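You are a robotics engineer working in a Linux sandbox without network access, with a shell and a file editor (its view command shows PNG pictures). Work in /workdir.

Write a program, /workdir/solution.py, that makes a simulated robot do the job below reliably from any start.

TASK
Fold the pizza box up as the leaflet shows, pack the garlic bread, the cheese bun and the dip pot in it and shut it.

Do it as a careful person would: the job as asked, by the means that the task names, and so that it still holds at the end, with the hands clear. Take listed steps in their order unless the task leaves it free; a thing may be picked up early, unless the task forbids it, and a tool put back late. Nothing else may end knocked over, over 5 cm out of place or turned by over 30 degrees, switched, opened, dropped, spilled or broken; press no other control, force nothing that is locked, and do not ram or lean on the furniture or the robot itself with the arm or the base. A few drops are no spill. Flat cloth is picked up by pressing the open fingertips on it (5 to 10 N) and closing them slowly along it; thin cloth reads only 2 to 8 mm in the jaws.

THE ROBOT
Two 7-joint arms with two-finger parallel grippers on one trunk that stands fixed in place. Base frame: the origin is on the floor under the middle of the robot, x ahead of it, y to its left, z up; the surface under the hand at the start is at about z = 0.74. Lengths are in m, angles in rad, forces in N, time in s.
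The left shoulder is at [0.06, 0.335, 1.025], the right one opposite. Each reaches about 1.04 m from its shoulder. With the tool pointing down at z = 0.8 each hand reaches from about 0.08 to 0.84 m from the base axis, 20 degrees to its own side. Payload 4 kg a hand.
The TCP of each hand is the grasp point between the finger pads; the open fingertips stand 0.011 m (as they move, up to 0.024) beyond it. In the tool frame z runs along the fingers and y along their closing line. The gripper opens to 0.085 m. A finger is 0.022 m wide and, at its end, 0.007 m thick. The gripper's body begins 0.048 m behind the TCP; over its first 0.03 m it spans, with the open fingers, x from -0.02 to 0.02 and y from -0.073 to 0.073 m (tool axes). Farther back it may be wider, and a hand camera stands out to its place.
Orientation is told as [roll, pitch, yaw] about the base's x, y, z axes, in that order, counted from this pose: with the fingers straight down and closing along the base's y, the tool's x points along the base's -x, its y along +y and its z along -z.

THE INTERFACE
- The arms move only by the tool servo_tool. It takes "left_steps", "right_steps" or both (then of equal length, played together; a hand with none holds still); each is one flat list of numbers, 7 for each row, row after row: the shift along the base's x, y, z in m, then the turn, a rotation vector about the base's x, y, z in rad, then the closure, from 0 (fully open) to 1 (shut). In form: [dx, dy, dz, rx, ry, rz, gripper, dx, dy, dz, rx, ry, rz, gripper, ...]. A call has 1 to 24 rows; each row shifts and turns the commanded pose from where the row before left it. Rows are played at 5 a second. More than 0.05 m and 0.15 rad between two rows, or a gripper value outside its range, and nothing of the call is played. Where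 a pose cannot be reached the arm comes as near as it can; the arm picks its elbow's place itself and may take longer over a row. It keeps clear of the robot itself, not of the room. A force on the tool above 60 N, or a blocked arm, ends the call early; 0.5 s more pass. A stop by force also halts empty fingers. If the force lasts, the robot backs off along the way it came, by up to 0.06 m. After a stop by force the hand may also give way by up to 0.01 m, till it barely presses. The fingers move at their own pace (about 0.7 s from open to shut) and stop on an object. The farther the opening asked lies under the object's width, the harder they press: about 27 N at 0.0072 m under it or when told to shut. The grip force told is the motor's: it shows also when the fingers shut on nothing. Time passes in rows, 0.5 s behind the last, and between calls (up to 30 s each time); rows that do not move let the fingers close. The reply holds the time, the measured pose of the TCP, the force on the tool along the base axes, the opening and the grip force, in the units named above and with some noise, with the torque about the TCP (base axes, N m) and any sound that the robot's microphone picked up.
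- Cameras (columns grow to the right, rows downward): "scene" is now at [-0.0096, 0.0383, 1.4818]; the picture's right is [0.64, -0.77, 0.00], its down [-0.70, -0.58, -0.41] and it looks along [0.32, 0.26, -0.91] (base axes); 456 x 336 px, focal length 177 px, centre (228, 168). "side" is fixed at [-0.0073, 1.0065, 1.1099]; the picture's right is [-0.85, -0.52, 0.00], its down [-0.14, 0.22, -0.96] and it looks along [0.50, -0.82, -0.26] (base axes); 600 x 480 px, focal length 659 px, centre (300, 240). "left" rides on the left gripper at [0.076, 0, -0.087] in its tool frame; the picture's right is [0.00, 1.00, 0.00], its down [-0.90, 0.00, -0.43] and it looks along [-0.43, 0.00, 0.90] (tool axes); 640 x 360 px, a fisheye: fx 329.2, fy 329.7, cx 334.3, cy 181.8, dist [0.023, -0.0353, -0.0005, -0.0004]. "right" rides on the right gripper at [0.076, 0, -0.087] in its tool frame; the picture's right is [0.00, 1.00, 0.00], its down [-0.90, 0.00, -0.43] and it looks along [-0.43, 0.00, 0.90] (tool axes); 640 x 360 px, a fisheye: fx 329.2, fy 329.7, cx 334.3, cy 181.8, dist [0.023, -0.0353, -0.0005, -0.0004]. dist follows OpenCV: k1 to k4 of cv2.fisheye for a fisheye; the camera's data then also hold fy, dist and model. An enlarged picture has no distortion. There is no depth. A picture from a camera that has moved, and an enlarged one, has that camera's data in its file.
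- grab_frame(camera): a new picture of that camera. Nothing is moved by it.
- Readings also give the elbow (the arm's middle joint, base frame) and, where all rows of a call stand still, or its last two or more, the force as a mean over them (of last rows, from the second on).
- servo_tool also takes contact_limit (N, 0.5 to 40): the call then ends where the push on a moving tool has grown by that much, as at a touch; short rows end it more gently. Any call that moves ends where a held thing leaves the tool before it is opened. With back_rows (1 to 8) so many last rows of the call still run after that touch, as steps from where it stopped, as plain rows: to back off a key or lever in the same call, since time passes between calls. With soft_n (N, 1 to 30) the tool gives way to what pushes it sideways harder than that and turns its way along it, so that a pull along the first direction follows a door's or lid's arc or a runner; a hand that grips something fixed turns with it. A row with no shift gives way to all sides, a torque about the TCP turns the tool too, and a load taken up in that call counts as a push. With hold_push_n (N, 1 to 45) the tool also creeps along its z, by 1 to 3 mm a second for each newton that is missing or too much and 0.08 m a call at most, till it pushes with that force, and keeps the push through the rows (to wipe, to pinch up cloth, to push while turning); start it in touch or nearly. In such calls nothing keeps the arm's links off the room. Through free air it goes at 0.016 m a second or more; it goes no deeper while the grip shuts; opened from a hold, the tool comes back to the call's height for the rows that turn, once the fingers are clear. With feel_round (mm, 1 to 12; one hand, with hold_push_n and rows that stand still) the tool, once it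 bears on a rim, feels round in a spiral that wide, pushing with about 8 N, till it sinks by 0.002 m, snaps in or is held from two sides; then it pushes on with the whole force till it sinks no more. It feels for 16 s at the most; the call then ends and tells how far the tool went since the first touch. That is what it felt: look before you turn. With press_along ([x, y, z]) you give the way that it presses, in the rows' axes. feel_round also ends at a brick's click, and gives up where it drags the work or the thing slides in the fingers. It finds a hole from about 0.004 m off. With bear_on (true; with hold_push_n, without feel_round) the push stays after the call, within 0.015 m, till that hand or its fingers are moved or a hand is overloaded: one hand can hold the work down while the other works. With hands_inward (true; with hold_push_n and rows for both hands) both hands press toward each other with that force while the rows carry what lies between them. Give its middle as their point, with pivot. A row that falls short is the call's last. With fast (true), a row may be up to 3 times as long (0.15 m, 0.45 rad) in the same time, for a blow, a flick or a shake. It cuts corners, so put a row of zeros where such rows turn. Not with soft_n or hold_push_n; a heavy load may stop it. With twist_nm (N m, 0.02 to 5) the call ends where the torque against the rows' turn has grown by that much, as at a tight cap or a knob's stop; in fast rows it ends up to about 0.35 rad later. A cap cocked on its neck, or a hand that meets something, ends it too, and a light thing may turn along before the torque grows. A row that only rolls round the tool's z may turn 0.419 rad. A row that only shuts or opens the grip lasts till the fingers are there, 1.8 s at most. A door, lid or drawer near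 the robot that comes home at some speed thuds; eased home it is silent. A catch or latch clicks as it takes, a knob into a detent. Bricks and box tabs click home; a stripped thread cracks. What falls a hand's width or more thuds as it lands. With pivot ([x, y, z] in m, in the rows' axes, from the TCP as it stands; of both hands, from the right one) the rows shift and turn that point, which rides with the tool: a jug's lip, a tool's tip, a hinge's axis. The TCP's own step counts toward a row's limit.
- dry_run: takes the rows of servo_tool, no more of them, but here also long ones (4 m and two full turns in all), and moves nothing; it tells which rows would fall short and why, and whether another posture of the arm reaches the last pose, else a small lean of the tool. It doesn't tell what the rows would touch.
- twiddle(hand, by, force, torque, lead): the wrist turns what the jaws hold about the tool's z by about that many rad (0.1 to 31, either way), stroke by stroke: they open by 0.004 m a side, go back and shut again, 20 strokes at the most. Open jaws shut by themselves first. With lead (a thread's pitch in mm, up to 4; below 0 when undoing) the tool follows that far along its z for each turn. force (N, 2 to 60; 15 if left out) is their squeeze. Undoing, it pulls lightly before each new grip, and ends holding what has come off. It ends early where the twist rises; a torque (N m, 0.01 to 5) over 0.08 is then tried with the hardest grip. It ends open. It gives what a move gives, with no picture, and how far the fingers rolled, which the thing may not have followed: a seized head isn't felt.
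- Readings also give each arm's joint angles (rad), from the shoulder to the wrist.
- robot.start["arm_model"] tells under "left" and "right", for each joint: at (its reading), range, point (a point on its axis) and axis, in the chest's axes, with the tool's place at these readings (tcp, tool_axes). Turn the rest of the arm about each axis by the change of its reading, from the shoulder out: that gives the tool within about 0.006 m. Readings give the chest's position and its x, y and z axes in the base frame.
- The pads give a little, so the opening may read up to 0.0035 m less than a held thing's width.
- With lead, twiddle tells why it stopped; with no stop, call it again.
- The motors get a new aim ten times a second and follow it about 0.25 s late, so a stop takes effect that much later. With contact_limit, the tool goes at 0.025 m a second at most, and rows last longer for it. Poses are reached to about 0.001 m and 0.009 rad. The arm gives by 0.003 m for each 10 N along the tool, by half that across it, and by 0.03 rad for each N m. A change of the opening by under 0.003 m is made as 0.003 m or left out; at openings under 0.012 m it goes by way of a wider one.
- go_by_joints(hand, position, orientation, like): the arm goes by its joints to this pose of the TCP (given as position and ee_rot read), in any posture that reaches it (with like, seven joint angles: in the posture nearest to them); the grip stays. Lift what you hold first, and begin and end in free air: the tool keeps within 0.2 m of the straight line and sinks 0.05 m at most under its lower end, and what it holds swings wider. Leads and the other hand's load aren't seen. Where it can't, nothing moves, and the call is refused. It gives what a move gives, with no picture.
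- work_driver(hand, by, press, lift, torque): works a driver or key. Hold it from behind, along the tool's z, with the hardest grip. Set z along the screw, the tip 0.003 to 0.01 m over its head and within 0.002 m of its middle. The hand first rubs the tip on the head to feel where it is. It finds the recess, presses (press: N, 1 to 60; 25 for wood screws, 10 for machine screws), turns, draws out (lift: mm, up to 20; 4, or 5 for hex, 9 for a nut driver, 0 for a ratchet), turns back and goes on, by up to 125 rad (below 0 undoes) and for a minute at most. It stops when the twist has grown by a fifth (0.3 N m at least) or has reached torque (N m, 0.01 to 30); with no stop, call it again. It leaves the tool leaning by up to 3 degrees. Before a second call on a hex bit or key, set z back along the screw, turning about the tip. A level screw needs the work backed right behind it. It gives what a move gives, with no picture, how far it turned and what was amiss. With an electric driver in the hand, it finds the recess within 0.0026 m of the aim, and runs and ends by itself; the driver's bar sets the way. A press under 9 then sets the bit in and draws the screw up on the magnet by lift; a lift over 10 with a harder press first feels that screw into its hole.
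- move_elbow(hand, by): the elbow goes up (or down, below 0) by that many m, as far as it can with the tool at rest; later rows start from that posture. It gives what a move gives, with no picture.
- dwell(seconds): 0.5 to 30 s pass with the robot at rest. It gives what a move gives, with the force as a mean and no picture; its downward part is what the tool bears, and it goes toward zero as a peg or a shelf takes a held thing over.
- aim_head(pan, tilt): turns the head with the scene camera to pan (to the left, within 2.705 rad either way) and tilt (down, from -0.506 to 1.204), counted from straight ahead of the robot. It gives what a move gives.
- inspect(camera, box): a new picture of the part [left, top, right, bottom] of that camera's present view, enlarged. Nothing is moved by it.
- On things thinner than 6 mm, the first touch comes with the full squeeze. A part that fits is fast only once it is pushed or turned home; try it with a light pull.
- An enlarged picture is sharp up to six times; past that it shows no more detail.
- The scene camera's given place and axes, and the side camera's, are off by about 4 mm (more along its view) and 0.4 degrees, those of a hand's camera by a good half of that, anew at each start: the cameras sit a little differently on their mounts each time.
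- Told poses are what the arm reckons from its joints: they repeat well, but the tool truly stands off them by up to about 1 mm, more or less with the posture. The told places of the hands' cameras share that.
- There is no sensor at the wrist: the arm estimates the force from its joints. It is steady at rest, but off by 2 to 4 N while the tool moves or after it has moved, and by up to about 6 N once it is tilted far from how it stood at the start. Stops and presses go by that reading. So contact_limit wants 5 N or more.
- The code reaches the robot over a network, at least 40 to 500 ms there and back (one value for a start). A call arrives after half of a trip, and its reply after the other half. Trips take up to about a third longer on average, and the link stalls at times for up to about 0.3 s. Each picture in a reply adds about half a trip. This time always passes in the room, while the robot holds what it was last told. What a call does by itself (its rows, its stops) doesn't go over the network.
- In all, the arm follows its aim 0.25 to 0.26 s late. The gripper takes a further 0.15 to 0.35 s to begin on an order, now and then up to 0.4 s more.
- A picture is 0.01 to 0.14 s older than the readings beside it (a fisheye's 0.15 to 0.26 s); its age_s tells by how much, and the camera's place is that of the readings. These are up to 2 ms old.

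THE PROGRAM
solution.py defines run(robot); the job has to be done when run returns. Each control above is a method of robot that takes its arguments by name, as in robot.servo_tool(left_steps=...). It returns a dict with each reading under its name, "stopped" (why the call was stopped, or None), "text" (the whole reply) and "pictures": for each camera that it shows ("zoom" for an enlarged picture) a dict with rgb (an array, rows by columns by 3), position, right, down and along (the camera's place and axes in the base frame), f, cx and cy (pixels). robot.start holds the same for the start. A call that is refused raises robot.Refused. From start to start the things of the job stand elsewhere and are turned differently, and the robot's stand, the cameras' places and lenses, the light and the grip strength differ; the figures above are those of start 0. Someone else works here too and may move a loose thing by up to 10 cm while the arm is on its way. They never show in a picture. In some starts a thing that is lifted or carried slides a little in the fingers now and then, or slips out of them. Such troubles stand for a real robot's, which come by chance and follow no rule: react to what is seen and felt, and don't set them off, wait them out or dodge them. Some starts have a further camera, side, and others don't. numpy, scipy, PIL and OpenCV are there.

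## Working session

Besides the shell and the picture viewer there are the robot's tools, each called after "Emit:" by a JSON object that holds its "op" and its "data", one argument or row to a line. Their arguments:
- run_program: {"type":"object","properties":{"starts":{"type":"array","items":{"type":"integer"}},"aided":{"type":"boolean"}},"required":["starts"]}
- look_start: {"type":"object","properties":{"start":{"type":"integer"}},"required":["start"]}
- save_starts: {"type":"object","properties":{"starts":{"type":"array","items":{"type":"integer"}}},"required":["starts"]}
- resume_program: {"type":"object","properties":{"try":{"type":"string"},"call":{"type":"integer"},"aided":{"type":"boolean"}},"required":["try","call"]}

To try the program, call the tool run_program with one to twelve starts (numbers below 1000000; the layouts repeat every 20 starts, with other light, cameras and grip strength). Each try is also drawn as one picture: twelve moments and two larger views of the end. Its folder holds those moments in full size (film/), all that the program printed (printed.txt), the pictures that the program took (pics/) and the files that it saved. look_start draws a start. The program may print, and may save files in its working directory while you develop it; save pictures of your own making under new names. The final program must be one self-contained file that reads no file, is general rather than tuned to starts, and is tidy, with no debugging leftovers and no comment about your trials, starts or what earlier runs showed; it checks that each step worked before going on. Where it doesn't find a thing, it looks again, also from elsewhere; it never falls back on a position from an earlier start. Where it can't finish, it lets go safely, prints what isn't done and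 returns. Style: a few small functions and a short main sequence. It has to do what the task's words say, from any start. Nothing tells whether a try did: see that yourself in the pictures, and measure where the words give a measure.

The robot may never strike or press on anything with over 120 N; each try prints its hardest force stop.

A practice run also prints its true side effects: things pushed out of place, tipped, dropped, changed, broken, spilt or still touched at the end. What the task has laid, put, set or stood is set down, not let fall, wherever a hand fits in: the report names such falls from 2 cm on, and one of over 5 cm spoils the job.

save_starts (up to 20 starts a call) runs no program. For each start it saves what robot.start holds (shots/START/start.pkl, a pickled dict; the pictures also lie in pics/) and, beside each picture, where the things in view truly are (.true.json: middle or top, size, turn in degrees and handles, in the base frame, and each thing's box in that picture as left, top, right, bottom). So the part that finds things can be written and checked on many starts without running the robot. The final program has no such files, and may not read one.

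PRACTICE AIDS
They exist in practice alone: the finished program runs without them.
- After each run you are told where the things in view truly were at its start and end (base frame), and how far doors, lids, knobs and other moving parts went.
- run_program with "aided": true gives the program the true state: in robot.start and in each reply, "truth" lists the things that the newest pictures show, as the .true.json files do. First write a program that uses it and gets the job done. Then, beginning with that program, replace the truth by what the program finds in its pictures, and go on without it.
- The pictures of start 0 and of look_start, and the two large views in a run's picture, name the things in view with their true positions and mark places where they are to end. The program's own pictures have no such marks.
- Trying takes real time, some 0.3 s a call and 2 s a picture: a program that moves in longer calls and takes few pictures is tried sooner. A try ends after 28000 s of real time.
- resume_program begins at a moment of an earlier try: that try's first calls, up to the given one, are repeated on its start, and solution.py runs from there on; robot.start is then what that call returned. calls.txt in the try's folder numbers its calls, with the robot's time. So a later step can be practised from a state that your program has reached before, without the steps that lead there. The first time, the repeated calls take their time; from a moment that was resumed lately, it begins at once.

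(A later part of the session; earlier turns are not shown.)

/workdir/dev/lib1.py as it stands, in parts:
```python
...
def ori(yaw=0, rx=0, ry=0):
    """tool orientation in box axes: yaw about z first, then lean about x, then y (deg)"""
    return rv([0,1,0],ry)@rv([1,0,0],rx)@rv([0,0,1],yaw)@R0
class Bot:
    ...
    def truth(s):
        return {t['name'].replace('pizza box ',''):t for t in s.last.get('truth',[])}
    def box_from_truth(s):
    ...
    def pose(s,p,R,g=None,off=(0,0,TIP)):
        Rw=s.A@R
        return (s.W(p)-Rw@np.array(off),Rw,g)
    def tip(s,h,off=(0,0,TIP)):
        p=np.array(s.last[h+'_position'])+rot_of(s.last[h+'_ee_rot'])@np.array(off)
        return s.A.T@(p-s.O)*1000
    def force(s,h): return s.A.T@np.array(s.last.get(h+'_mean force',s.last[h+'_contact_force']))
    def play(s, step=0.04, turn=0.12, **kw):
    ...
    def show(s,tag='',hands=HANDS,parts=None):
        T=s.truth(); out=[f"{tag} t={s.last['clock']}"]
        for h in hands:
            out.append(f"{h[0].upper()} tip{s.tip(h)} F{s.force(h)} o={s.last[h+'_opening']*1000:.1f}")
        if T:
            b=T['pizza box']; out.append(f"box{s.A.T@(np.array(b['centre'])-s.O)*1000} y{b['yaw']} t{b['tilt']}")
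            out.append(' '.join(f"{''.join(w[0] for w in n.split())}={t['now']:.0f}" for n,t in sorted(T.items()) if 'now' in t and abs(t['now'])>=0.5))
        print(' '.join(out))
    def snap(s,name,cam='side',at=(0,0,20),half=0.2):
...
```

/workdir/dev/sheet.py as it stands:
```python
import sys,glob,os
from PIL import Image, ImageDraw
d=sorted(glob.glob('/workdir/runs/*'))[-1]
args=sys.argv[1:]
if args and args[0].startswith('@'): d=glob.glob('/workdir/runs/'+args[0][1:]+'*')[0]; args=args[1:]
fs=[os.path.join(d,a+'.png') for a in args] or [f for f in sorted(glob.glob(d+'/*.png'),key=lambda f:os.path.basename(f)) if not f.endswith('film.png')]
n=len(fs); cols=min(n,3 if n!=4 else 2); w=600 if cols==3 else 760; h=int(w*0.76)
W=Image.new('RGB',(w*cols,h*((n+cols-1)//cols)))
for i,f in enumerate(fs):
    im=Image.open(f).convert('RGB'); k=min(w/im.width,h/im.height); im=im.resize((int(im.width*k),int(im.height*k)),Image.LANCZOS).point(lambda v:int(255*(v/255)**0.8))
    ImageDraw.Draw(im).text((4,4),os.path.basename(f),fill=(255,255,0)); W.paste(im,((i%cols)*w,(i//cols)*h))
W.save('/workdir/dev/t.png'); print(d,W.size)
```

Emit:
{"op": "run_program", "data": {
  "starts": [12],
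  "aided": true
}}

```text
start 12: the program ran to its end; ended at 18 s after 15 calls; force stops 0; side effects: bread box is still touched; picture: runs/007_start12/film.png
truly, at the start (base frame, m): pizza box middle [0.462, 0.018, 0.741], turned -4.0 degrees; garlic bread middle [0.308, 0.176, 0.751], turned -97.0 degrees; pizza box inside top [0.462, 0.02, 0.743], turned -4.0 degrees; cheese bun middle [0.381, -0.257, 0.753], turned 124.0 degrees; dip pot middle [0.282, -0.022, 0.753], turned 155.0 degrees; pizza box back wall middle [0.471, 0.129, 0.741], turned to -0.0 degrees (shut 90.0, open 0.0); pizza box lid middle [0.478, 0.234, 0.741], turned to 0.0 degrees (shut 90.0, open 0.0); pizza box right back ear middle [0.576, 0.12, 0.741], turned to 0.0 degrees (shut 90.0, open 0.0); pizza box right lid wing middle [0.574, 0.23, 0.741], turned to 0.0 degrees (shut 90.0, open 0.0); pizza box left lid wing middle [0.383, 0.244, 0.741], turned to 0.0 degrees (shut 90.0, open 0.0); pizza box left back ear middle [0.365, 0.136, 0.741], turned to 0.0 degrees (shut 90.0, open 0.0); pizza box lid flap middle [0.486, 0.334, 0.741], turned to 0.0 degrees (shut 90.0, open 0.0); pizza box right side middle [0.568, 0.01, 0.741], turned to 0.0 degrees (shut 90.0, open 0.0); pizza box inner wall middle [0.45, -0.147, 0.741], turned to 0.0 degrees (shut 90.0, open 0.0); pizza box wall top middle [0.452, -0.12, 0.741], turned to -0.0 degrees (shut 90.0, open 0.0); pizza box left side middle [0.357, 0.026, 0.741], turned to 0.0 degrees (shut 90.0, open 0.0)
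truly, at the end (base frame, m): pizza box middle [0.463, 0.017, 0.741], turned -4.0 degrees; garlic bread middle [0.308, 0.176, 0.751], turned -97.0 degrees; pizza box inside top [0.463, 0.019, 0.743], turned -4.0 degrees; cheese bun middle [0.381, -0.257, 0.753], turned 124.0 degrees; dip pot middle [0.282, -0.022, 0.753], turned 155.0 degrees; pizza box left side middle [0.358, 0.025, 0.742], turned to -0.0 degrees (shut 90.0, open 0.0); pizza box back wall middle [0.472, 0.128, 0.741], turned to 0.0 degrees (shut 90.0, open 0.0); pizza box right back ear middle [0.577, 0.119, 0.741], turned to 0.0 degrees (shut 90.0, open 0.0); pizza box right side middle [0.569, 0.009, 0.741], turned to 0.0 degrees (shut 90.0, open 0.0); pizza box left back ear middle [0.367, 0.135, 0.742], turned to 0.0 degrees (shut 90.0, open 0.0); pizza box left front ear middle [0.349, -0.087, 0.742], turned to 0.0 degrees (shut 90.0, open 0.0); pizza box lid middle [0.48, 0.233, 0.742], turned to -0.0 degrees (shut 90.0, open 0.0); pizza box front wall middle [0.455, -0.093, 0.742], turned to -0.0 degrees (shut 90.0, open 0.0); pizza box right lid wing middle [0.576, 0.229, 0.742], turned to 0.0 degrees (shut 90.0, open 0.0); pizza box wall top middle [0.453, -0.121, 0.742], turned to -0.0 degrees (shut 90.0, open 0.0); pizza box right front ear middle [0.56, -0.103, 0.742], turned to -0.0 degrees (shut 90.0, open 0.0)
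truly, parts that move: pizza box back wall turns from 90 (shut) to 0 (open) degrees: -0 at the start, -0 to -0 on the way, 0 at the end; pizza box lid turns from 90 (shut) to 0 (open) degrees: 0 at the start, 0 to 0 on the way, -0 at the end; pizza box right back ear turns from 90 (shut) to 0 (open) degrees: 0 at the start, 0 to 0 on the way, 0 at the end; pizza box right lid wing turns from 90 (shut) to 0 (open) degrees: 0 at the start, 0 to 0 on the way, 0 at the end; pizza box left lid wing turns from 90 (shut) to 0 (open) degrees: 0 at the start, 0 to 0 on the way, 0 at the end; pizza box left back ear turns from 90 (shut) to 0 (open) degrees: 0 at the start, 0 to 0 on the way, 0 at the end; pizza box lid flap turns from 90 (shut) to 0 (open) degrees: 0 at the start, 0 to 0 on the way, 0 at the end; pizza box right side turns from 90 (shut) to 0 (open) degrees: 0 at the start, 0 to 0 on the way, 0 at the end
16 things
(array([0.5, 0. , 0.7]), np.float64(-4.302710660766243))
hold t=7.3 L tip[45.1 59.4  2.7] F[-5.6  5.2 24.3] o=0.0 R tip[-91.7  15.2  -2.7] F[-0.4 -0.6  2. ] o=85.1 box[0.6 0.1 1. ] y-4.0 t0 
      corner [-136.    15.2    1.3]
x-130 t=8.2 L tip[45.2 59.3  2.7] F[-5.4  5.1 24.3] o=0.0 R tip[-86.3  14.6  -2.2] F[-1.3  0.   1.7] o=85.1 box[0.6 0.1 1. ] y-4.0 t0 
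      corner [-130.5   14.7    1.8]
x-127 t=9.1 L tip[45.3 59.2  2.7] F[-5.1  5.  24.3] o=0.0 R tip[-83.9  14.3  -2.1] F[-2.   0.4  2.1] o=85.1 box[0.6 0.1 1. ] y-4.0 t0 
      corner [-128.2   14.3    1.9]
x-124 t=10.0 L tip[45.5 59.1  2.7] F[-4.9  4.9 24.2] o=0.0 R tip[-81.5  15.6  -0.8] F[-2.8 -0.1  3.7] o=85.1 box[0.6 0.1 1. ] y-4.0 t0 
      corner [-125.8   15.6    3.3]
x-121 t=10.9 L tip[45.6 59.1  2.7] F[-4.7  4.8 24.1] o=0.0 R tip[-78.6  15.4  -0.7] F[-3.5  0.2  4.9] o=85.1 box[0.6 0.1 1. ] y-4.0 t0 
      corner [-122.9   15.5    3.5]
15 t=12.8 L tip[45.7 58.9  2.7] F[-4.6  4.7 24. ] o=0.0 R tip[-76.1  15.    7.8] F[-1.7 -1.1  1.8] o=85.1 box[0.6 0.1 1. ] y-4.0 t0 
      corner [-120.3   15.1   11.8]
30 t=14.5 L tip[46.  59.   2.8] F[-3.7  5.  23.9] o=0.0 R tip[-71.8  15.   17.7] F[-0.3 -1.4  1.2] o=85.1 box[ 0.7 -0.9  1. ] y-4.0 t0 
      corner [-116.    15.    21.7]
60 t=15.8 L tip[46.1 58.9  2.8] F[-3.8  5.1 24. ] o=0.0 R tip[-56.1  15.1  29.2] F[-2.4 -0.9  1. ] o=85.1 box[ 0.7 -0.9  1. ] y-4.0 t0 
      corner [-100.4   15.1   33.2]
rel t=17.8 L tip[46.2 58.7  2.8] F[-3.4  5.  23.6] o=0.0 R tip[-91.5  15.1   6.3] F[1.1 1.2 1.3] o=85.1 box[ 0.7 -0.9  1. ] y-4.0 t0 
      corner [-135.7   15.2   10.2]
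```

```bash
cd /workdir && python3 dev/sheet.py
```

```text
/workdir/runs/007_start12 (1800, 456)
```

View /workdir/dev/t.png

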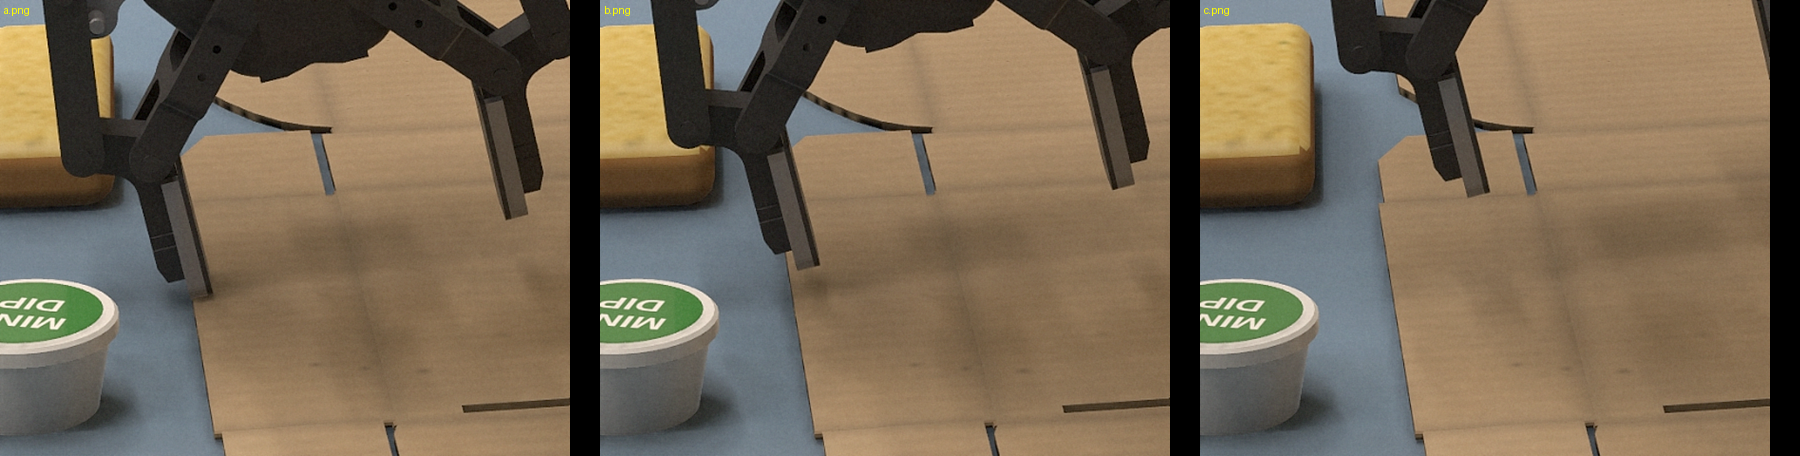

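```bash
cd /workdir && cat > dev/e1.py <<'E'
def run(robot):
    b=Bot(robot); print(b.box_from_truth())
    RL=ori(0,-15); RR=ori(90,0,-4); off=(0,0.0425,0.011)
    P=lambda x,z,R=RR,y=15: b.pose([x,y,z],R,0,off)
    sh=lambda tag: (b.show(tag,[]), print('      corner',b.tip('right',off),b.force('right'),b.last['right_opening'],b.last['right_moment']))
    b.play(left=b.pose([45,60,100],RL,1),right=P(-135,100))
    b.play(left=b.pose([45,60,10],RL,1),right=P(-135,10))
    b.play(left=b.pose([45,60,-8],RL,1),right=P(-135,1),step=0.004); sh('hold')
    b.play(right=P(-135,-1.5)); sh('tab')
    for x in (-130,-127,-124):
        b.play(right=[P(x,-1)]); sh(f'x{x}')
    b.snap('a','side',(-110,15,10),0.05)
    arc=lambda a,r: P(-81.4-r*np.cos(np.radians(a)),0+r*np.sin(np.radians(a)))
    b.play(right=[arc(a,42.6) for a in (3,6,10)]); sh('10')
    b.snap('b','side',(-110,15,10),0.05)
    b.play(right=[arc(a,42) for a in (15,22,30)]); sh('30')
    b.play(right=[arc(a,38) for a in (40,50,60)]); sh('60')
    b.snap('c','side',(-100,0,20),0.08)
    b.play(right=[arc(a,36) for a in (50,40,30)]+[P(-135,10)]); sh(f'rel')
E
cat dev/lib1.py dev/e1.py > solution.py
```

```text
(no output)
```

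Emit:
{"op": "run_program", "data": {
  "starts": [12],
  "aided": true
}}

```text
start 12: the program ran to its end; ended at 18 s after 15 calls; force stops 0; side effects: bread box is still touched; picture: runs/008_start12/film.png
truly, at the start (base frame, m): pizza box middle [0.462, 0.018, 0.741], turned -4.0 degrees; garlic bread middle [0.308, 0.176, 0.751], turned -97.0 degrees; pizza box inside top [0.462, 0.02, 0.743], turned -4.0 degrees; cheese bun middle [0.381, -0.257, 0.753], turned 124.0 degrees; dip pot middle [0.282, -0.022, 0.753], turned 155.0 degrees; pizza box back wall middle [0.471, 0.129, 0.741], turned to -0.0 degrees (shut 90.0, open 0.0); pizza box lid middle [0.478, 0.234, 0.741], turned to 0.0 degrees (shut 90.0, open 0.0); pizza box right back ear middle [0.576, 0.12, 0.741], turned to 0.0 degrees (shut 90.0, open 0.0); pizza box right lid wing middle [0.574, 0.23, 0.741], turned to 0.0 degrees (shut 90.0, open 0.0); pizza box left lid wing middle [0.383, 0.244, 0.741], turned to 0.0 degrees (shut 90.0, open 0.0); pizza box left back ear middle [0.365, 0.136, 0.741], turned to 0.0 degrees (shut 90.0, open 0.0); pizza box lid flap middle [0.486, 0.334, 0.741], turned to 0.0 degrees (shut 90.0, open 0.0); pizza box right side middle [0.568, 0.01, 0.741], turned to 0.0 degrees (shut 90.0, open 0.0); pizza box inner wall middle [0.45, -0.147, 0.741], turned to 0.0 degrees (shut 90.0, open 0.0); pizza box wall top middle [0.452, -0.12, 0.741], turned to -0.0 degrees (shut 90.0, open 0.0); pizza box left side middle [0.357, 0.026, 0.741], turned to 0.0 degrees (shut 90.0, open 0.0)
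truly, at the end (base frame, m): pizza box middle [0.465, 0.017, 0.741], turned -4.0 degrees; garlic bread middle [0.308, 0.176, 0.751], turned -97.0 degrees; pizza box inside top [0.465, 0.018, 0.743], turned -4.0 degrees; cheese bun middle [0.381, -0.257, 0.753], turned 124.0 degrees; dip pot middle [0.282, -0.022, 0.753], turned 155.0 degrees; pizza box left side middle [0.36, 0.024, 0.742], turned to 0.0 degrees (shut 90.0, open 0.0); pizza box back wall middle [0.473, 0.127, 0.742], turned to 0.0 degrees (shut 90.0, open 0.0); pizza box right back ear middle [0.578, 0.119, 0.742], turned to 0.0 degrees (shut 90.0, open 0.0); pizza box right side middle [0.57, 0.009, 0.742], turned to 0.0 degrees (shut 90.0, open 0.0); pizza box left back ear middle [0.368, 0.134, 0.742], turned to 0.0 degrees (shut 90.0, open 0.0); pizza box left front ear middle [0.352, -0.088, 0.742], turned to 0.0 degrees (shut 90.0, open 0.0); pizza box lid middle [0.481, 0.232, 0.742], turned to -0.0 degrees (shut 90.0, open 0.0); pizza box front wall middle [0.457, -0.094, 0.742], turned to -0.0 degrees (shut 90.0, open 0.0); pizza box right lid wing middle [0.576, 0.229, 0.742], turned to 0.0 degrees (shut 90.0, open 0.0); pizza box wall top middle [0.455, -0.121, 0.742], turned to -0.0 degrees (shut 90.0, open 0.0); pizza box right front ear middle [0.562, -0.103, 0.742], turned to 0.0 degrees (shut 90.0, open 0.0)
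truly, parts that move: pizza box back wall turns from 90 (shut) to 0 (open) degrees: -0 at the start, -0 to -0 on the way, 0 at the end; pizza box lid turns from 90 (shut) to 0 (open) degrees: 0 at the start, 0 to 0 on the way, -0 at the end; pizza box right back ear turns from 90 (shut) to 0 (open) degrees: 0 at the start, 0 to 0 on the way, 0 at the end; pizza box right lid wing turns from 90 (shut) to 0 (open) degrees: 0 at the start, 0 to 0 on the way, 0 at the end; pizza box left lid wing turns from 90 (shut) to 0 (open) degrees: 0 at the start, 0 to 0 on the way, 0 at the end; pizza box left back ear turns from 90 (shut) to 0 (open) degrees: 0 at the start, 0 to 0 on the way, 0 at the end; pizza box lid flap turns from 90 (shut) to 0 (open) degrees: 0 at the start, 0 to 0 on the way, 0 at the end; pizza box right side turns from 90 (shut) to 0 (open) degrees: 0 at the start, 0 to 0 on the way, 0 at the end
16 things
(array([0.5, 0. , 0.7]), np.float64(-4.302710660766243))
hold t=7.5 box[0.6 0.1 1. ] y-4.0 t0 
      corner [-135.3   14.9    2. ] [-0.5 -0.   1.3] 0.0851 [0.01, -0.07, 0.14]
tab t=8.4 box[0.6 0.1 1. ] y-4.0 t0 
      corner [-135.3   14.9   -0.1] [ 0.1 -0.7  4.2] 0.0851 [-0.04, 0.17, 0.12]
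x-130 t=9.3 box[0.6 0.1 1. ] y-4.0 t0 
      corner [-131.6   15.     0.1] [-3.9  0.6  3.7] 0.0851 [-0.23, -0.15, 0.06]
x-127 t=10.2 box[0.6 0.1 1. ] y-4.0 t0 
      corner [-128.5   14.4    0. ] [-5.8 -1.1  3.4] 0.0851 [-0.34, -0.34, 0.13]
x-124 t=11.1 box[ 1.7 -0.8  1. ] y-4.0 t0 
      corner [-127.5   14.5    0.1] [-8.5 -0.3  1.7] 0.0851 [-0.36, -0.36, 0.03]
10 t=13.1 box[ 2.7 -0.8  1. ] y-4.0 t0 ls=7
      corner [-126.1   13.6    5.8] [-7.  -0.4 -2. ] 0.0851 [-0.18, -0.3, 0.0]
30 t=15.0 box[ 2.7 -0.8  1. ] y-4.0 t0 
      corner [-117.7   15.4   21.8] [-0.8  0.1  0.4] 0.0851 [-0.05, -0.04, -0.17]
60 t=16.2 box[ 2.7 -0.8  1. ] y-4.0 t0 
      corner [-100.1   15.2   33.8] [-1.1  0.2  0.2] 0.0851 [-0.18, -0.09, -0.04]
rel t=18.3 box[ 2.7 -0.8  1. ] y-4.0 t0 
      corner [-135.2   14.8   10.6] [-0.1  1.5  0.3] 0.0851 [0.02, 0.14, -0.01]
```

```bash
cd /workdir && python3 dev/sheet.py
```

```text
/workdir/runs/008_start12 (1800, 456)
```

View /workdir/dev/t.png

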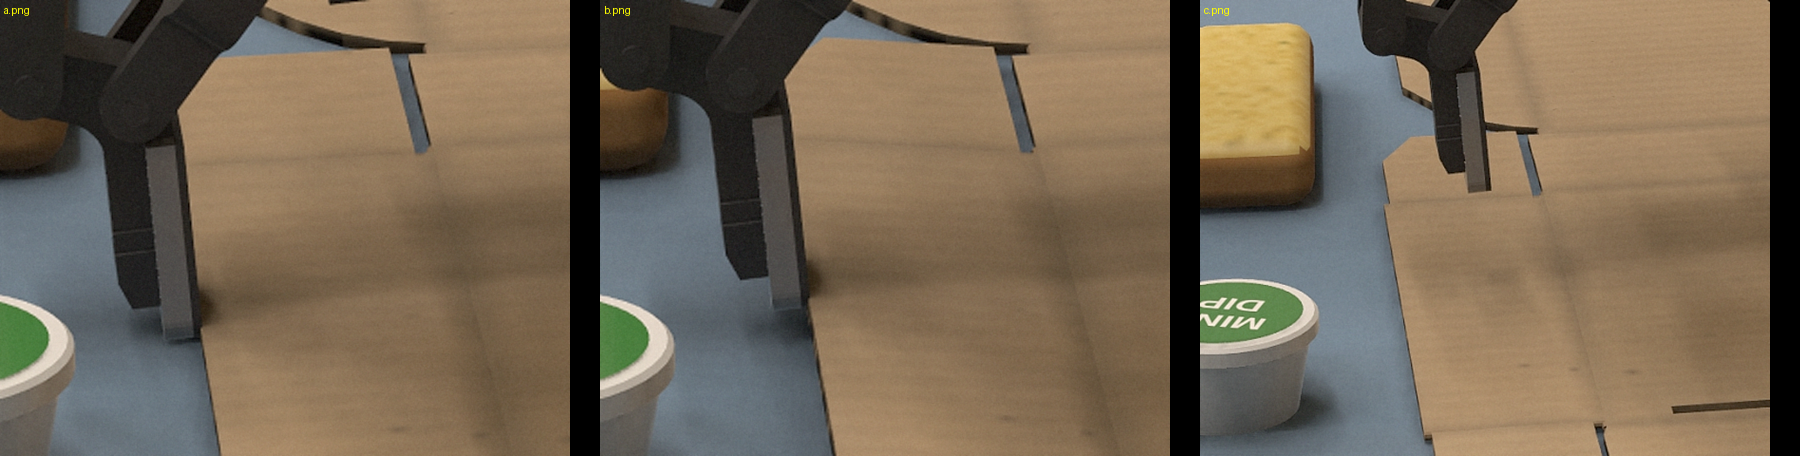

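```bash
cd /workdir && cat > dev/e1.py <<'E'
def run(robot):
    b=Bot(robot); print(b.box_from_truth())
    RL=ori(0,-15); off=(0,-0.007,0.024)
    P=lambda x,z,l=0,y=15: b.pose([x,y,z],ori(90,0,l),1,off)
    sh=lambda tag: print(tag,b.tip('right',off),b.force('right'),'ang',b.truth()['left side']['now'], b.A.T@(np.array(b.truth()['pizza box']['centre'])-b.O)*1000)
    b.play(left=b.pose([60,60,100],RL,1),right=P(-135,100))
    b.play(left=b.pose([60,60,10],RL,1),right=P(-135,10))
    b.play(left=b.pose([60,60,-8],RL,1),right=P(-135,1),step=0.004); sh('hold')
    b.play(right=P(-135,-1)); sh('tab')
    for x in (-130,-127,-124.5):
        b.play(right=[P(x,-0.5)]); sh(f'x{x}')
    b.snap('a','side',(-110,15,10),0.05)
    arc=lambda a,r,l: P(-81.4-r*np.cos(np.radians(a)),0+r*np.sin(np.radians(a)),l)
    for a in (4,8,12,16,20,25):
        b.play(right=[arc(a-2,43,a-2),arc(a,43,a)]); sh(a)
    b.snap('b','side',(-110,15,10),0.05)
    for r in (45,47,50):
        b.play(right=[arc(25,r,25)]); sh(f'r{r}')
    b.snap('c','side',(-110,15,10),0.05)
    b.last=robot.dwell(seconds=3); sh('dwell')
E
cat dev/lib1.py dev/e1.py > solution.py
```

```text
(no output)
```

Emit:
{"op": "run_program", "data": {
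  "starts": [12],
  "aided": true
}}

```text
start 12: the program ran to its end; ended at 26 s after 21 calls; force stops 0; side effects: bread box is still touched; picture: runs/009_start12/film.png
truly, at the start (base frame, m): pizza box middle [0.462, 0.018, 0.741], turned -4.0 degrees; garlic bread middle [0.308, 0.176, 0.751], turned -97.0 degrees; pizza box inside top [0.462, 0.02, 0.743], turned -4.0 degrees; cheese bun middle [0.381, -0.257, 0.753], turned 124.0 degrees; dip pot middle [0.282, -0.022, 0.753], turned 155.0 degrees; pizza box back wall middle [0.471, 0.129, 0.741], turned to -0.0 degrees (shut 90.0, open 0.0); pizza box lid middle [0.478, 0.234, 0.741], turned to 0.0 degrees (shut 90.0, open 0.0); pizza box right back ear middle [0.576, 0.12, 0.741], turned to 0.0 degrees (shut 90.0, open 0.0); pizza box right lid wing middle [0.574, 0.23, 0.741], turned to 0.0 degrees (shut 90.0, open 0.0); pizza box left lid wing middle [0.383, 0.244, 0.741], turned to 0.0 degrees (shut 90.0, open 0.0); pizza box left back ear middle [0.365, 0.136, 0.741], turned to 0.0 degrees (shut 90.0, open 0.0); pizza box lid flap middle [0.486, 0.334, 0.741], turned to 0.0 degrees (shut 90.0, open 0.0); pizza box right side middle [0.568, 0.01, 0.741], turned to 0.0 degrees (shut 90.0, open 0.0); pizza box inner wall middle [0.45, -0.147, 0.741], turned to 0.0 degrees (shut 90.0, open 0.0); pizza box wall top middle [0.452, -0.12, 0.741], turned to -0.0 degrees (shut 90.0, open 0.0); pizza box left side middle [0.357, 0.026, 0.741], turned to 0.0 degrees (shut 90.0, open 0.0)
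truly, at the end (base frame, m): pizza box middle [0.465, 0.017, 0.741], turned -4.0 degrees; garlic bread middle [0.308, 0.176, 0.751], turned -97.0 degrees; pizza box inside top [0.465, 0.018, 0.743], turned -4.0 degrees; cheese bun middle [0.381, -0.257, 0.753], turned 124.0 degrees; dip pot middle [0.282, -0.022, 0.753], turned 155.0 degrees; pizza box left side middle [0.36, 0.024, 0.742], turned to 0.9 degrees (shut 90.0, open 0.0); pizza box right back ear middle [0.578, 0.119, 0.742], turned to 0.0 degrees (shut 90.0, open 0.0); pizza box back wall middle [0.473, 0.127, 0.742], turned to 0.0 degrees (shut 90.0, open 0.0); pizza box right side middle [0.57, 0.009, 0.742], turned to 0.0 degrees (shut 90.0, open 0.0); pizza box left back ear middle [0.368, 0.134, 0.742], turned to 0.0 degrees (shut 90.0, open 0.0); pizza box left front ear middle [0.351, -0.088, 0.742], turned to 0.0 degrees (shut 90.0, open 0.0); pizza box right lid wing middle [0.576, 0.228, 0.742], turned to 0.0 degrees (shut 90.0, open 0.0); pizza box lid middle [0.481, 0.232, 0.742], turned to -0.0 degrees (shut 90.0, open 0.0); pizza box front wall middle [0.457, -0.094, 0.742], turned to 0.0 degrees (shut 90.0, open 0.0); pizza box right front ear middle [0.562, -0.103, 0.742], turned to 0.0 degrees (shut 90.0, open 0.0); pizza box wall top middle [0.455, -0.121, 0.742], turned to 0.0 degrees (shut 90.0, open 0.0)
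truly, parts that move: pizza box back wall turns from 90 (shut) to 0 (open) degrees: -0 at the start, -0 to -0 on the way, 0 at the end; pizza box lid turns from 90 (shut) to 0 (open) degrees: 0 at the start, 0 to 0 on the way, -0 at the end; pizza box right back ear turns from 90 (shut) to 0 (open) degrees: 0 at the start, 0 to 0 on the way, 0 at the end; pizza box right lid wing turns from 90 (shut) to 0 (open) degrees: 0 at the start, 0 to 0 on the way, 0 at the end; pizza box left lid wing turns from 90 (shut) to 0 (open) degrees: 0 at the start, 0 to 0 on the way, -0 at the end; pizza box left back ear turns from 90 (shut) to 0 (open) degrees: 0 at the start, 0 to 0 on the way, 0 at the end; pizza box lid flap turns from 90 (shut) to 0 (open) degrees: 0 at the start, 0 to 0 on the way, 0 at the end; pizza box right side turns from 90 (shut) to 0 (open) degrees: 0 at the start, 0 to 0 on the way, 0 at the end
16 things
(array([0.5, 0. , 0.7]), np.float64(-4.302710660766243))
hold [-135.1   15.     0.9] [-0.1 -0.8  1.6] ang -0.0 [-0.4  0.   1. ]
tab [-135.3   15.1   -0.3] [-0.  -1.3  4. ] ang -0.0 [0.6 0.1 1. ]
x-130 [-131.    15.9   -0.1] [-2.6  0.2  3.5] ang -0.0 [0.6 0.1 1. ]
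x-127 [-127.6   15.3   -0.1] [-3.7  0.4  3.6] ang -0.0 [0.6 0.1 1. ]
x-124.5 [-127.2   15.1   -0.1] [-6.2  0.2  3.7] ang -0.0 [0.6 0.1 1. ]
4 [-126.1   14.4    1.9] [-5.9  0.4 -1. ] ang 2.5 [ 2.7 -0.8  1. ]
8 [-123.8   15.1    5.2] [-1.2 -0.3  0.7] ang 1.0 [ 2.7 -0.8  1. ]
12 [-123.8   15.3    8.6] [1.  0.7 0.9] ang 1.0 [ 2.7 -0.8  1. ]
16 [-122.4   14.9   11.1] [0.6 1.4 0.4] ang 0.9 [ 2.7 -0.8  1. ]
20 [-121.8   15.2   14.7] [-0.2 -0.3 -0.3] ang 0.9 [ 2.7 -0.8  1. ]
25 [-120.7   15.1   17.7] [-0.5  2.2  0.7] ang 0.9 [ 2.7 -0.8  1. ]
r45 [-122.1   15.1   19.2] [ 0.1  1.8 -0.4] ang 0.9 [ 2.7 -0.8  1. ]
r47 [-124.3   15.    20.1] [0.3 0.9 0.1] ang 0.9 [ 2.7 -0.8  1. ]
r50 [-126.5   15.1   21.3] [ 1.1  1.3 -0.2] ang 0.9 [ 2.7 -0.8  1. ]
dwell [-126.5   15.    21.2] [ 1.1  1.2 -0.1] ang 0.9 [ 2.7 -0.8  1. ]
```

```bash
cd /workdir && python3 dev/sheet.py
```

```text
/workdir/runs/009_start12 (1800, 456)
```

View /workdir/dev/t.png

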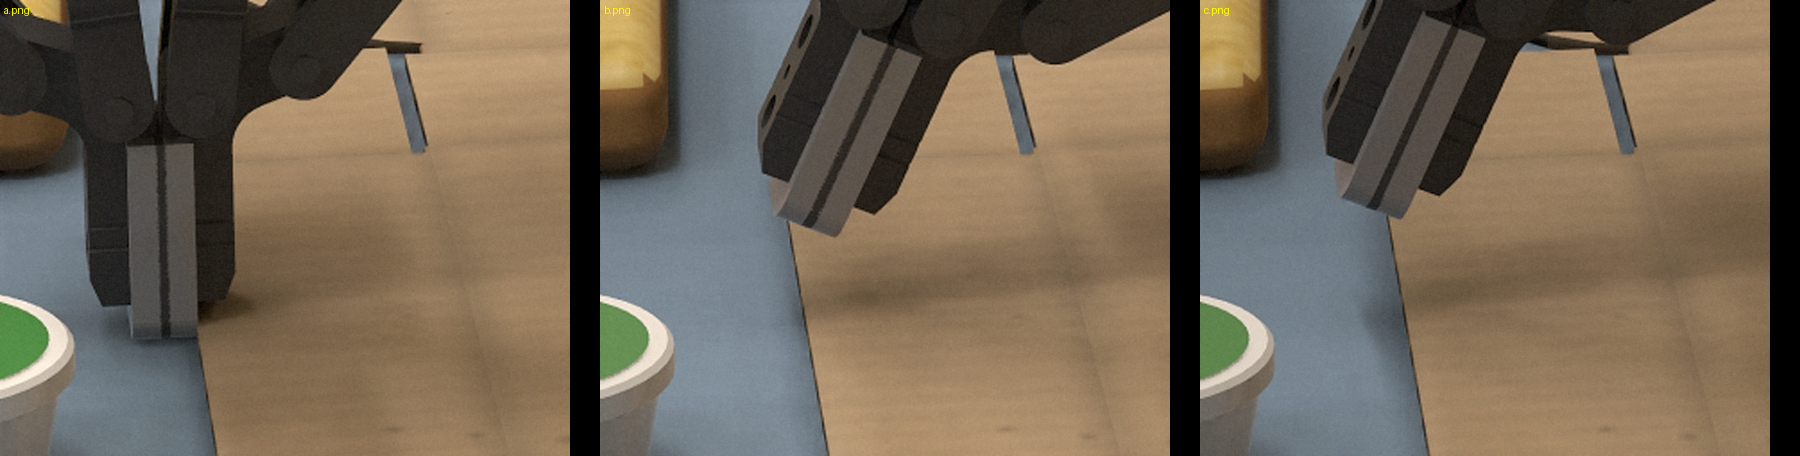

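```bash
cd /workdir && cat >> dev/lib1.py <<'E'
def reach(w):
    """how far the tips stand beyond the TCP at opening w (m)"""
    return float(np.sqrt(0.05715**2-(w/2-0.00527)**2)-0.0328)
def clos(w): return float(np.clip(1-w/0.085,0,1))
E
cat > dev/e1.py <<'E'
def run(robot):
    b=Bot(robot); print(b.box_from_truth())
    RL=ori(0,-20); w=0.044; off=(0,w/2,reach(w))
    P=lambda x,z,l=0,y=5: b.pose([x,y,z],ori(90,0,l-6),clos(w),off)
    sh=lambda tag: print(tag,b.tip('right',off),b.force('right'),b.last['right_opening'],'ang',b.truth()['left side']['now'], b.A.T@(np.array(b.truth()['pizza box']['centre'])-b.O)*1000)
    b.play(left=b.pose([60,70,100],RL,1),right=P(-135,100))
    b.play(left=b.pose([60,70,10],RL,1),right=P(-135,10))
    b.play(left=b.pose([60,70,-8],RL,1),right=P(-135,1),step=0.004); sh('hold')
    b.play(right=P(-135,-1)); sh('tab')
    for x in (-130,-127,-124):
        b.play(right=[P(x,-0.5)]); sh(f'x{x}')
    b.snap('a','side',(-110,15,10),0.05)
    arc=lambda a,r,l: P(-81.4-r*np.cos(np.radians(a)),0+r*np.sin(np.radians(a)),l)
    for a in (4,8,12,16,20,25):
        b.play(right=[arc(a-2,42,a-2),arc(a,42,a)]); sh(a)
    b.snap('b','side',(-110,15,10),0.05)
    for r in (45,47,50):
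        b.play(right=[arc(25,r,25)]); sh(f'r{r}')
    b.snap('c','side',(-110,15,10),0.05)
    b.last=robot.dwell(seconds=3); sh('dwell')
E
cat dev/lib1.py dev/e1.py > solution.py
```

```text
(no output)
```

Emit:
{"op": "run_program", "data": {
  "starts": [12],
  "aided": true
}}

```text
start 12: the program ran to its end; ended at 27 s after 21 calls; force stops 0; side effects: bread box is still touched; picture: runs/010_start12/film.png
truly, at the start (base frame, m): pizza box middle [0.462, 0.018, 0.741], turned -4.0 degrees; garlic bread middle [0.308, 0.176, 0.751], turned -97.0 degrees; pizza box inside top [0.462, 0.02, 0.743], turned -4.0 degrees; cheese bun middle [0.381, -0.257, 0.753], turned 124.0 degrees; dip pot middle [0.282, -0.022, 0.753], turned 155.0 degrees; pizza box back wall middle [0.471, 0.129, 0.741], turned to -0.0 degrees (shut 90.0, open 0.0); pizza box lid middle [0.478, 0.234, 0.741], turned to 0.0 degrees (shut 90.0, open 0.0); pizza box right back ear middle [0.576, 0.12, 0.741], turned to 0.0 degrees (shut 90.0, open 0.0); pizza box right lid wing middle [0.574, 0.23, 0.741], turned to 0.0 degrees (shut 90.0, open 0.0); pizza box left lid wing middle [0.383, 0.244, 0.741], turned to 0.0 degrees (shut 90.0, open 0.0); pizza box left back ear middle [0.365, 0.136, 0.741], turned to 0.0 degrees (shut 90.0, open 0.0); pizza box lid flap middle [0.486, 0.334, 0.741], turned to 0.0 degrees (shut 90.0, open 0.0); pizza box right side middle [0.568, 0.01, 0.741], turned to 0.0 degrees (shut 90.0, open 0.0); pizza box inner wall middle [0.45, -0.147, 0.741], turned to 0.0 degrees (shut 90.0, open 0.0); pizza box wall top middle [0.452, -0.12, 0.741], turned to -0.0 degrees (shut 90.0, open 0.0); pizza box left side middle [0.357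, 0.026, 0.741], turned to 0.0 degrees (shut 90.0, open 0.0)
truly, at the end (base frame, m): pizza box middle [0.466, 0.017, 0.741], turned -4.0 degrees; garlic bread middle [0.308, 0.176, 0.751], turned -97.0 degrees; pizza box inside top [0.466, 0.018, 0.743], turned -4.0 degrees; cheese bun middle [0.381, -0.257, 0.753], turned 124.0 degrees; dip pot middle [0.282, -0.022, 0.753], turned 155.0 degrees; pizza box left side middle [0.36, 0.024, 0.742], turned to 0.5 degrees (shut 90.0, open 0.0); pizza box right back ear middle [0.579, 0.119, 0.742], turned to 0.0 degrees (shut 90.0, open 0.0); pizza box back wall middle [0.474, 0.127, 0.741], turned to 0.0 degrees (shut 90.0, open 0.0); pizza box right side middle [0.571, 0.009, 0.742], turned to 0.0 degrees (shut 90.0, open 0.0); pizza box left back ear middle [0.368, 0.134, 0.742], turned to 0.0 degrees (shut 90.0, open 0.0); pizza box left front ear middle [0.353, -0.088, 0.742], turned to -0.0 degrees (shut 90.0, open 0.0); pizza box right lid wing middle [0.577, 0.229, 0.741], turned to 0.0 degrees (shut 90.0, open 0.0); pizza box lid middle [0.481, 0.232, 0.742], turned to -0.0 degrees (shut 90.0, open 0.0); pizza box front wall middle [0.458, -0.094, 0.742], turned to -0.0 degrees (shut 90.0, open 0.0); pizza box wall top middle [0.456, -0.121, 0.742], turned to -0.0 degrees (shut 90.0, open 0.0); pizza box right front ear middle [0.563, -0.103, 0.742], turned to 0.0 degrees (shut 90.0, open 0.0)
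truly, parts that move: pizza box back wall turns from 90 (shut) to 0 (open) degrees: -0 at the start, -0 to -0 on the way, 0 at the end; pizza box lid turns from 90 (shut) to 0 (open) degrees: 0 at the start, 0 to 0 on the way, -0 at the end; pizza box right back ear turns from 90 (shut) to 0 (open) degrees: 0 at the start, 0 to 0 on the way, 0 at the end; pizza box right lid wing turns from 90 (shut) to 0 (open) degrees: 0 at the start, 0 to 0 on the way, 0 at the end; pizza box left lid wing turns from 90 (shut) to 0 (open) degrees: 0 at the start, 0 to 0 on the way, 0 at the end; pizza box left back ear turns from 90 (shut) to 0 (open) degrees: 0 at the start, 0 to 0 on the way, 0 at the end; pizza box lid flap turns from 90 (shut) to 0 (open) degrees: 0 at the start, 0 to 0 on the way, 0 at the end; pizza box right side turns from 90 (shut) to 0 (open) degrees: 0 at the start, 0 to 0 on the way, 0 at the end
16 things
(array([0.5, 0. , 0.7]), np.float64(-4.302710660766243))
hold [-134.6    5.4    0.9] [-0.2  1.6  0. ] 0.044 ang 0.0 [0.6 0.1 1. ]
tab [-133.8    5.6    0.6] [-0.9  1.4  2.6] 0.044 ang 0.0 [0.6 0.1 1. ]
x-130 [-129.3    5.3    0.5] [-2.5  1.   3.2] 0.044 ang 0.0 [0.6 0.1 1. ]
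x-127 [-128.2    5.1    0.5] [-4.3  1.   2.4] 0.0444 ang -0.0 [0.6 0.1 1. ]
x-124 [-126.9    4.8    0.3] [-7.7 -0.4  3.9] 0.0449 ang -0.0 [ 1.7 -0.8  1. ]
4 [-125.7    4.2    2.2] [-6.3 -0.6 -0.3] 0.0444 ang 2.3 [ 2.7 -0.8  1. ]
8 [-125.4    3.8    4.8] [-5.1 -0.7 -0.6] 0.0444 ang 5.3 [ 3.7 -0.7  1. ]
12 [-122.     5.9    8.1] [-1.6  0.3  3.7] 0.044 ang 0.5 [ 3.7 -0.7  1. ]
16 [-121.7    5.2   11.5] [-0.9 -0.8  1.7] 0.044 ang 0.5 [ 3.7 -0.7  1. ]
20 [-120.     5.1   14.3] [-1.9  0.7  2.7] 0.044 ang 0.5 [ 3.7 -0.7  1. ]
25 [-119.     5.5   18. ] [-0.5  1.4  2.8] 0.044 ang 0.5 [ 3.7 -0.7  1. ]
r45 [-121.8    5.5   18.7] [0.3 0.3 0. ] 0.044 ang 0.5 [ 3.7 -0.7  1. ]
r47 [-123.6    5.6   19.1] [ 0.6  0.3 -0.6] 0.044 ang 0.5 [ 3.7 -0.7  1. ]
r50 [-126.4    5.4   21. ] [0.3 0.  0.1] 0.044 ang 0.5 [ 3.7 -0.7  1. ]
dwell [-126.1    5.4   20.9] [0.3 0.1 0.2] 0.044 ang 0.5 [ 3.7 -0.7  1. ]
```

```bash
cd /workdir && python3 dev/sheet.py
```

```text
/workdir/runs/010_start12 (1800, 456)
```

View /workdir/dev/t.png

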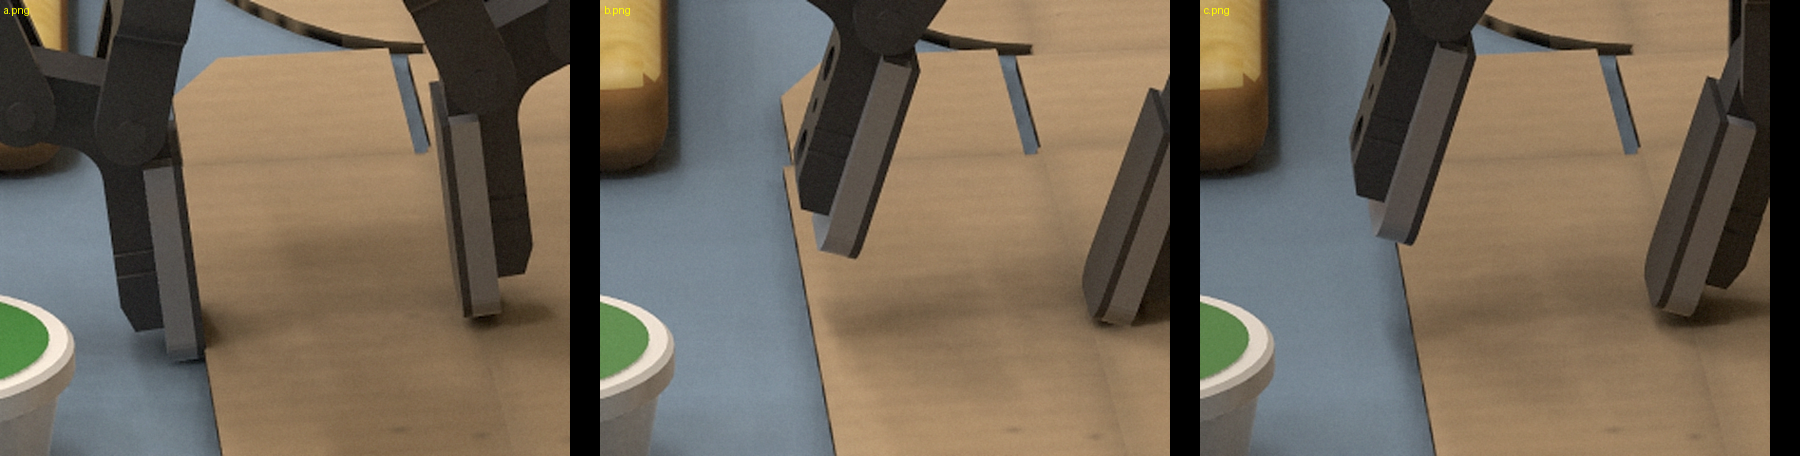

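```bash
cd /workdir && cat > dev/e1.py <<'E'
def run(robot):
    b=Bot(robot); print(b.box_from_truth())
    RL=ori(0,-20); w=0.06; off=(0,w/2,reach(w))
    P=lambda x,z,l=0,y=5: b.pose([x,y,z],ori(90,0,l-4),clos(w),off)
    sh=lambda tag: print(tag,b.tip('right',off),b.force('right'),b.last['right_opening'],'ang',b.truth()['left side']['now'], b.A.T@(np.array(b.truth()['pizza box']['centre'])-b.O)*1000,b.tip('left'),b.force('left'))
    b.play(left=b.pose([60,50,100],RL,1),right=P(-135,100))
    b.play(left=b.pose([60,50,10],RL,1),right=P(-135,10))
    b.play(left=b.pose([60,50,-10],RL,1),right=P(-135,1),step=0.004); sh('hold')
    b.play(right=P(-135,-1)); sh('tab')
    for x,xl in ((-129,60),(-124,56),(-119,52)):
        b.play(right=[P(x,-1)],left=b.pose([xl,50,-10],RL,1)); sh(f'x{x}')
    b.snap('a','side',(-110,15,10),0.05)
    arc=lambda a,r,l=0: P(-81.4-r*np.cos(np.radians(a)),0+48*np.sin(np.radians(a)),l)
    for a in (4,8,12,16,20,25,30):
        b.play(right=[arc(a-2,38),arc(a,38)]); sh(a)
    b.snap('b','side',(-110,15,10),0.05)
    for r in (45,50,56):
        b.play(right=[arc(30,r)]); sh(f'r{r}')
    b.snap('c','side',(-110,15,10),0.05)
    b.last=robot.dwell(seconds=3); sh('dwell')
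E
cat dev/lib1.py dev/e1.py > solution.py
```

```text
(no output)
```

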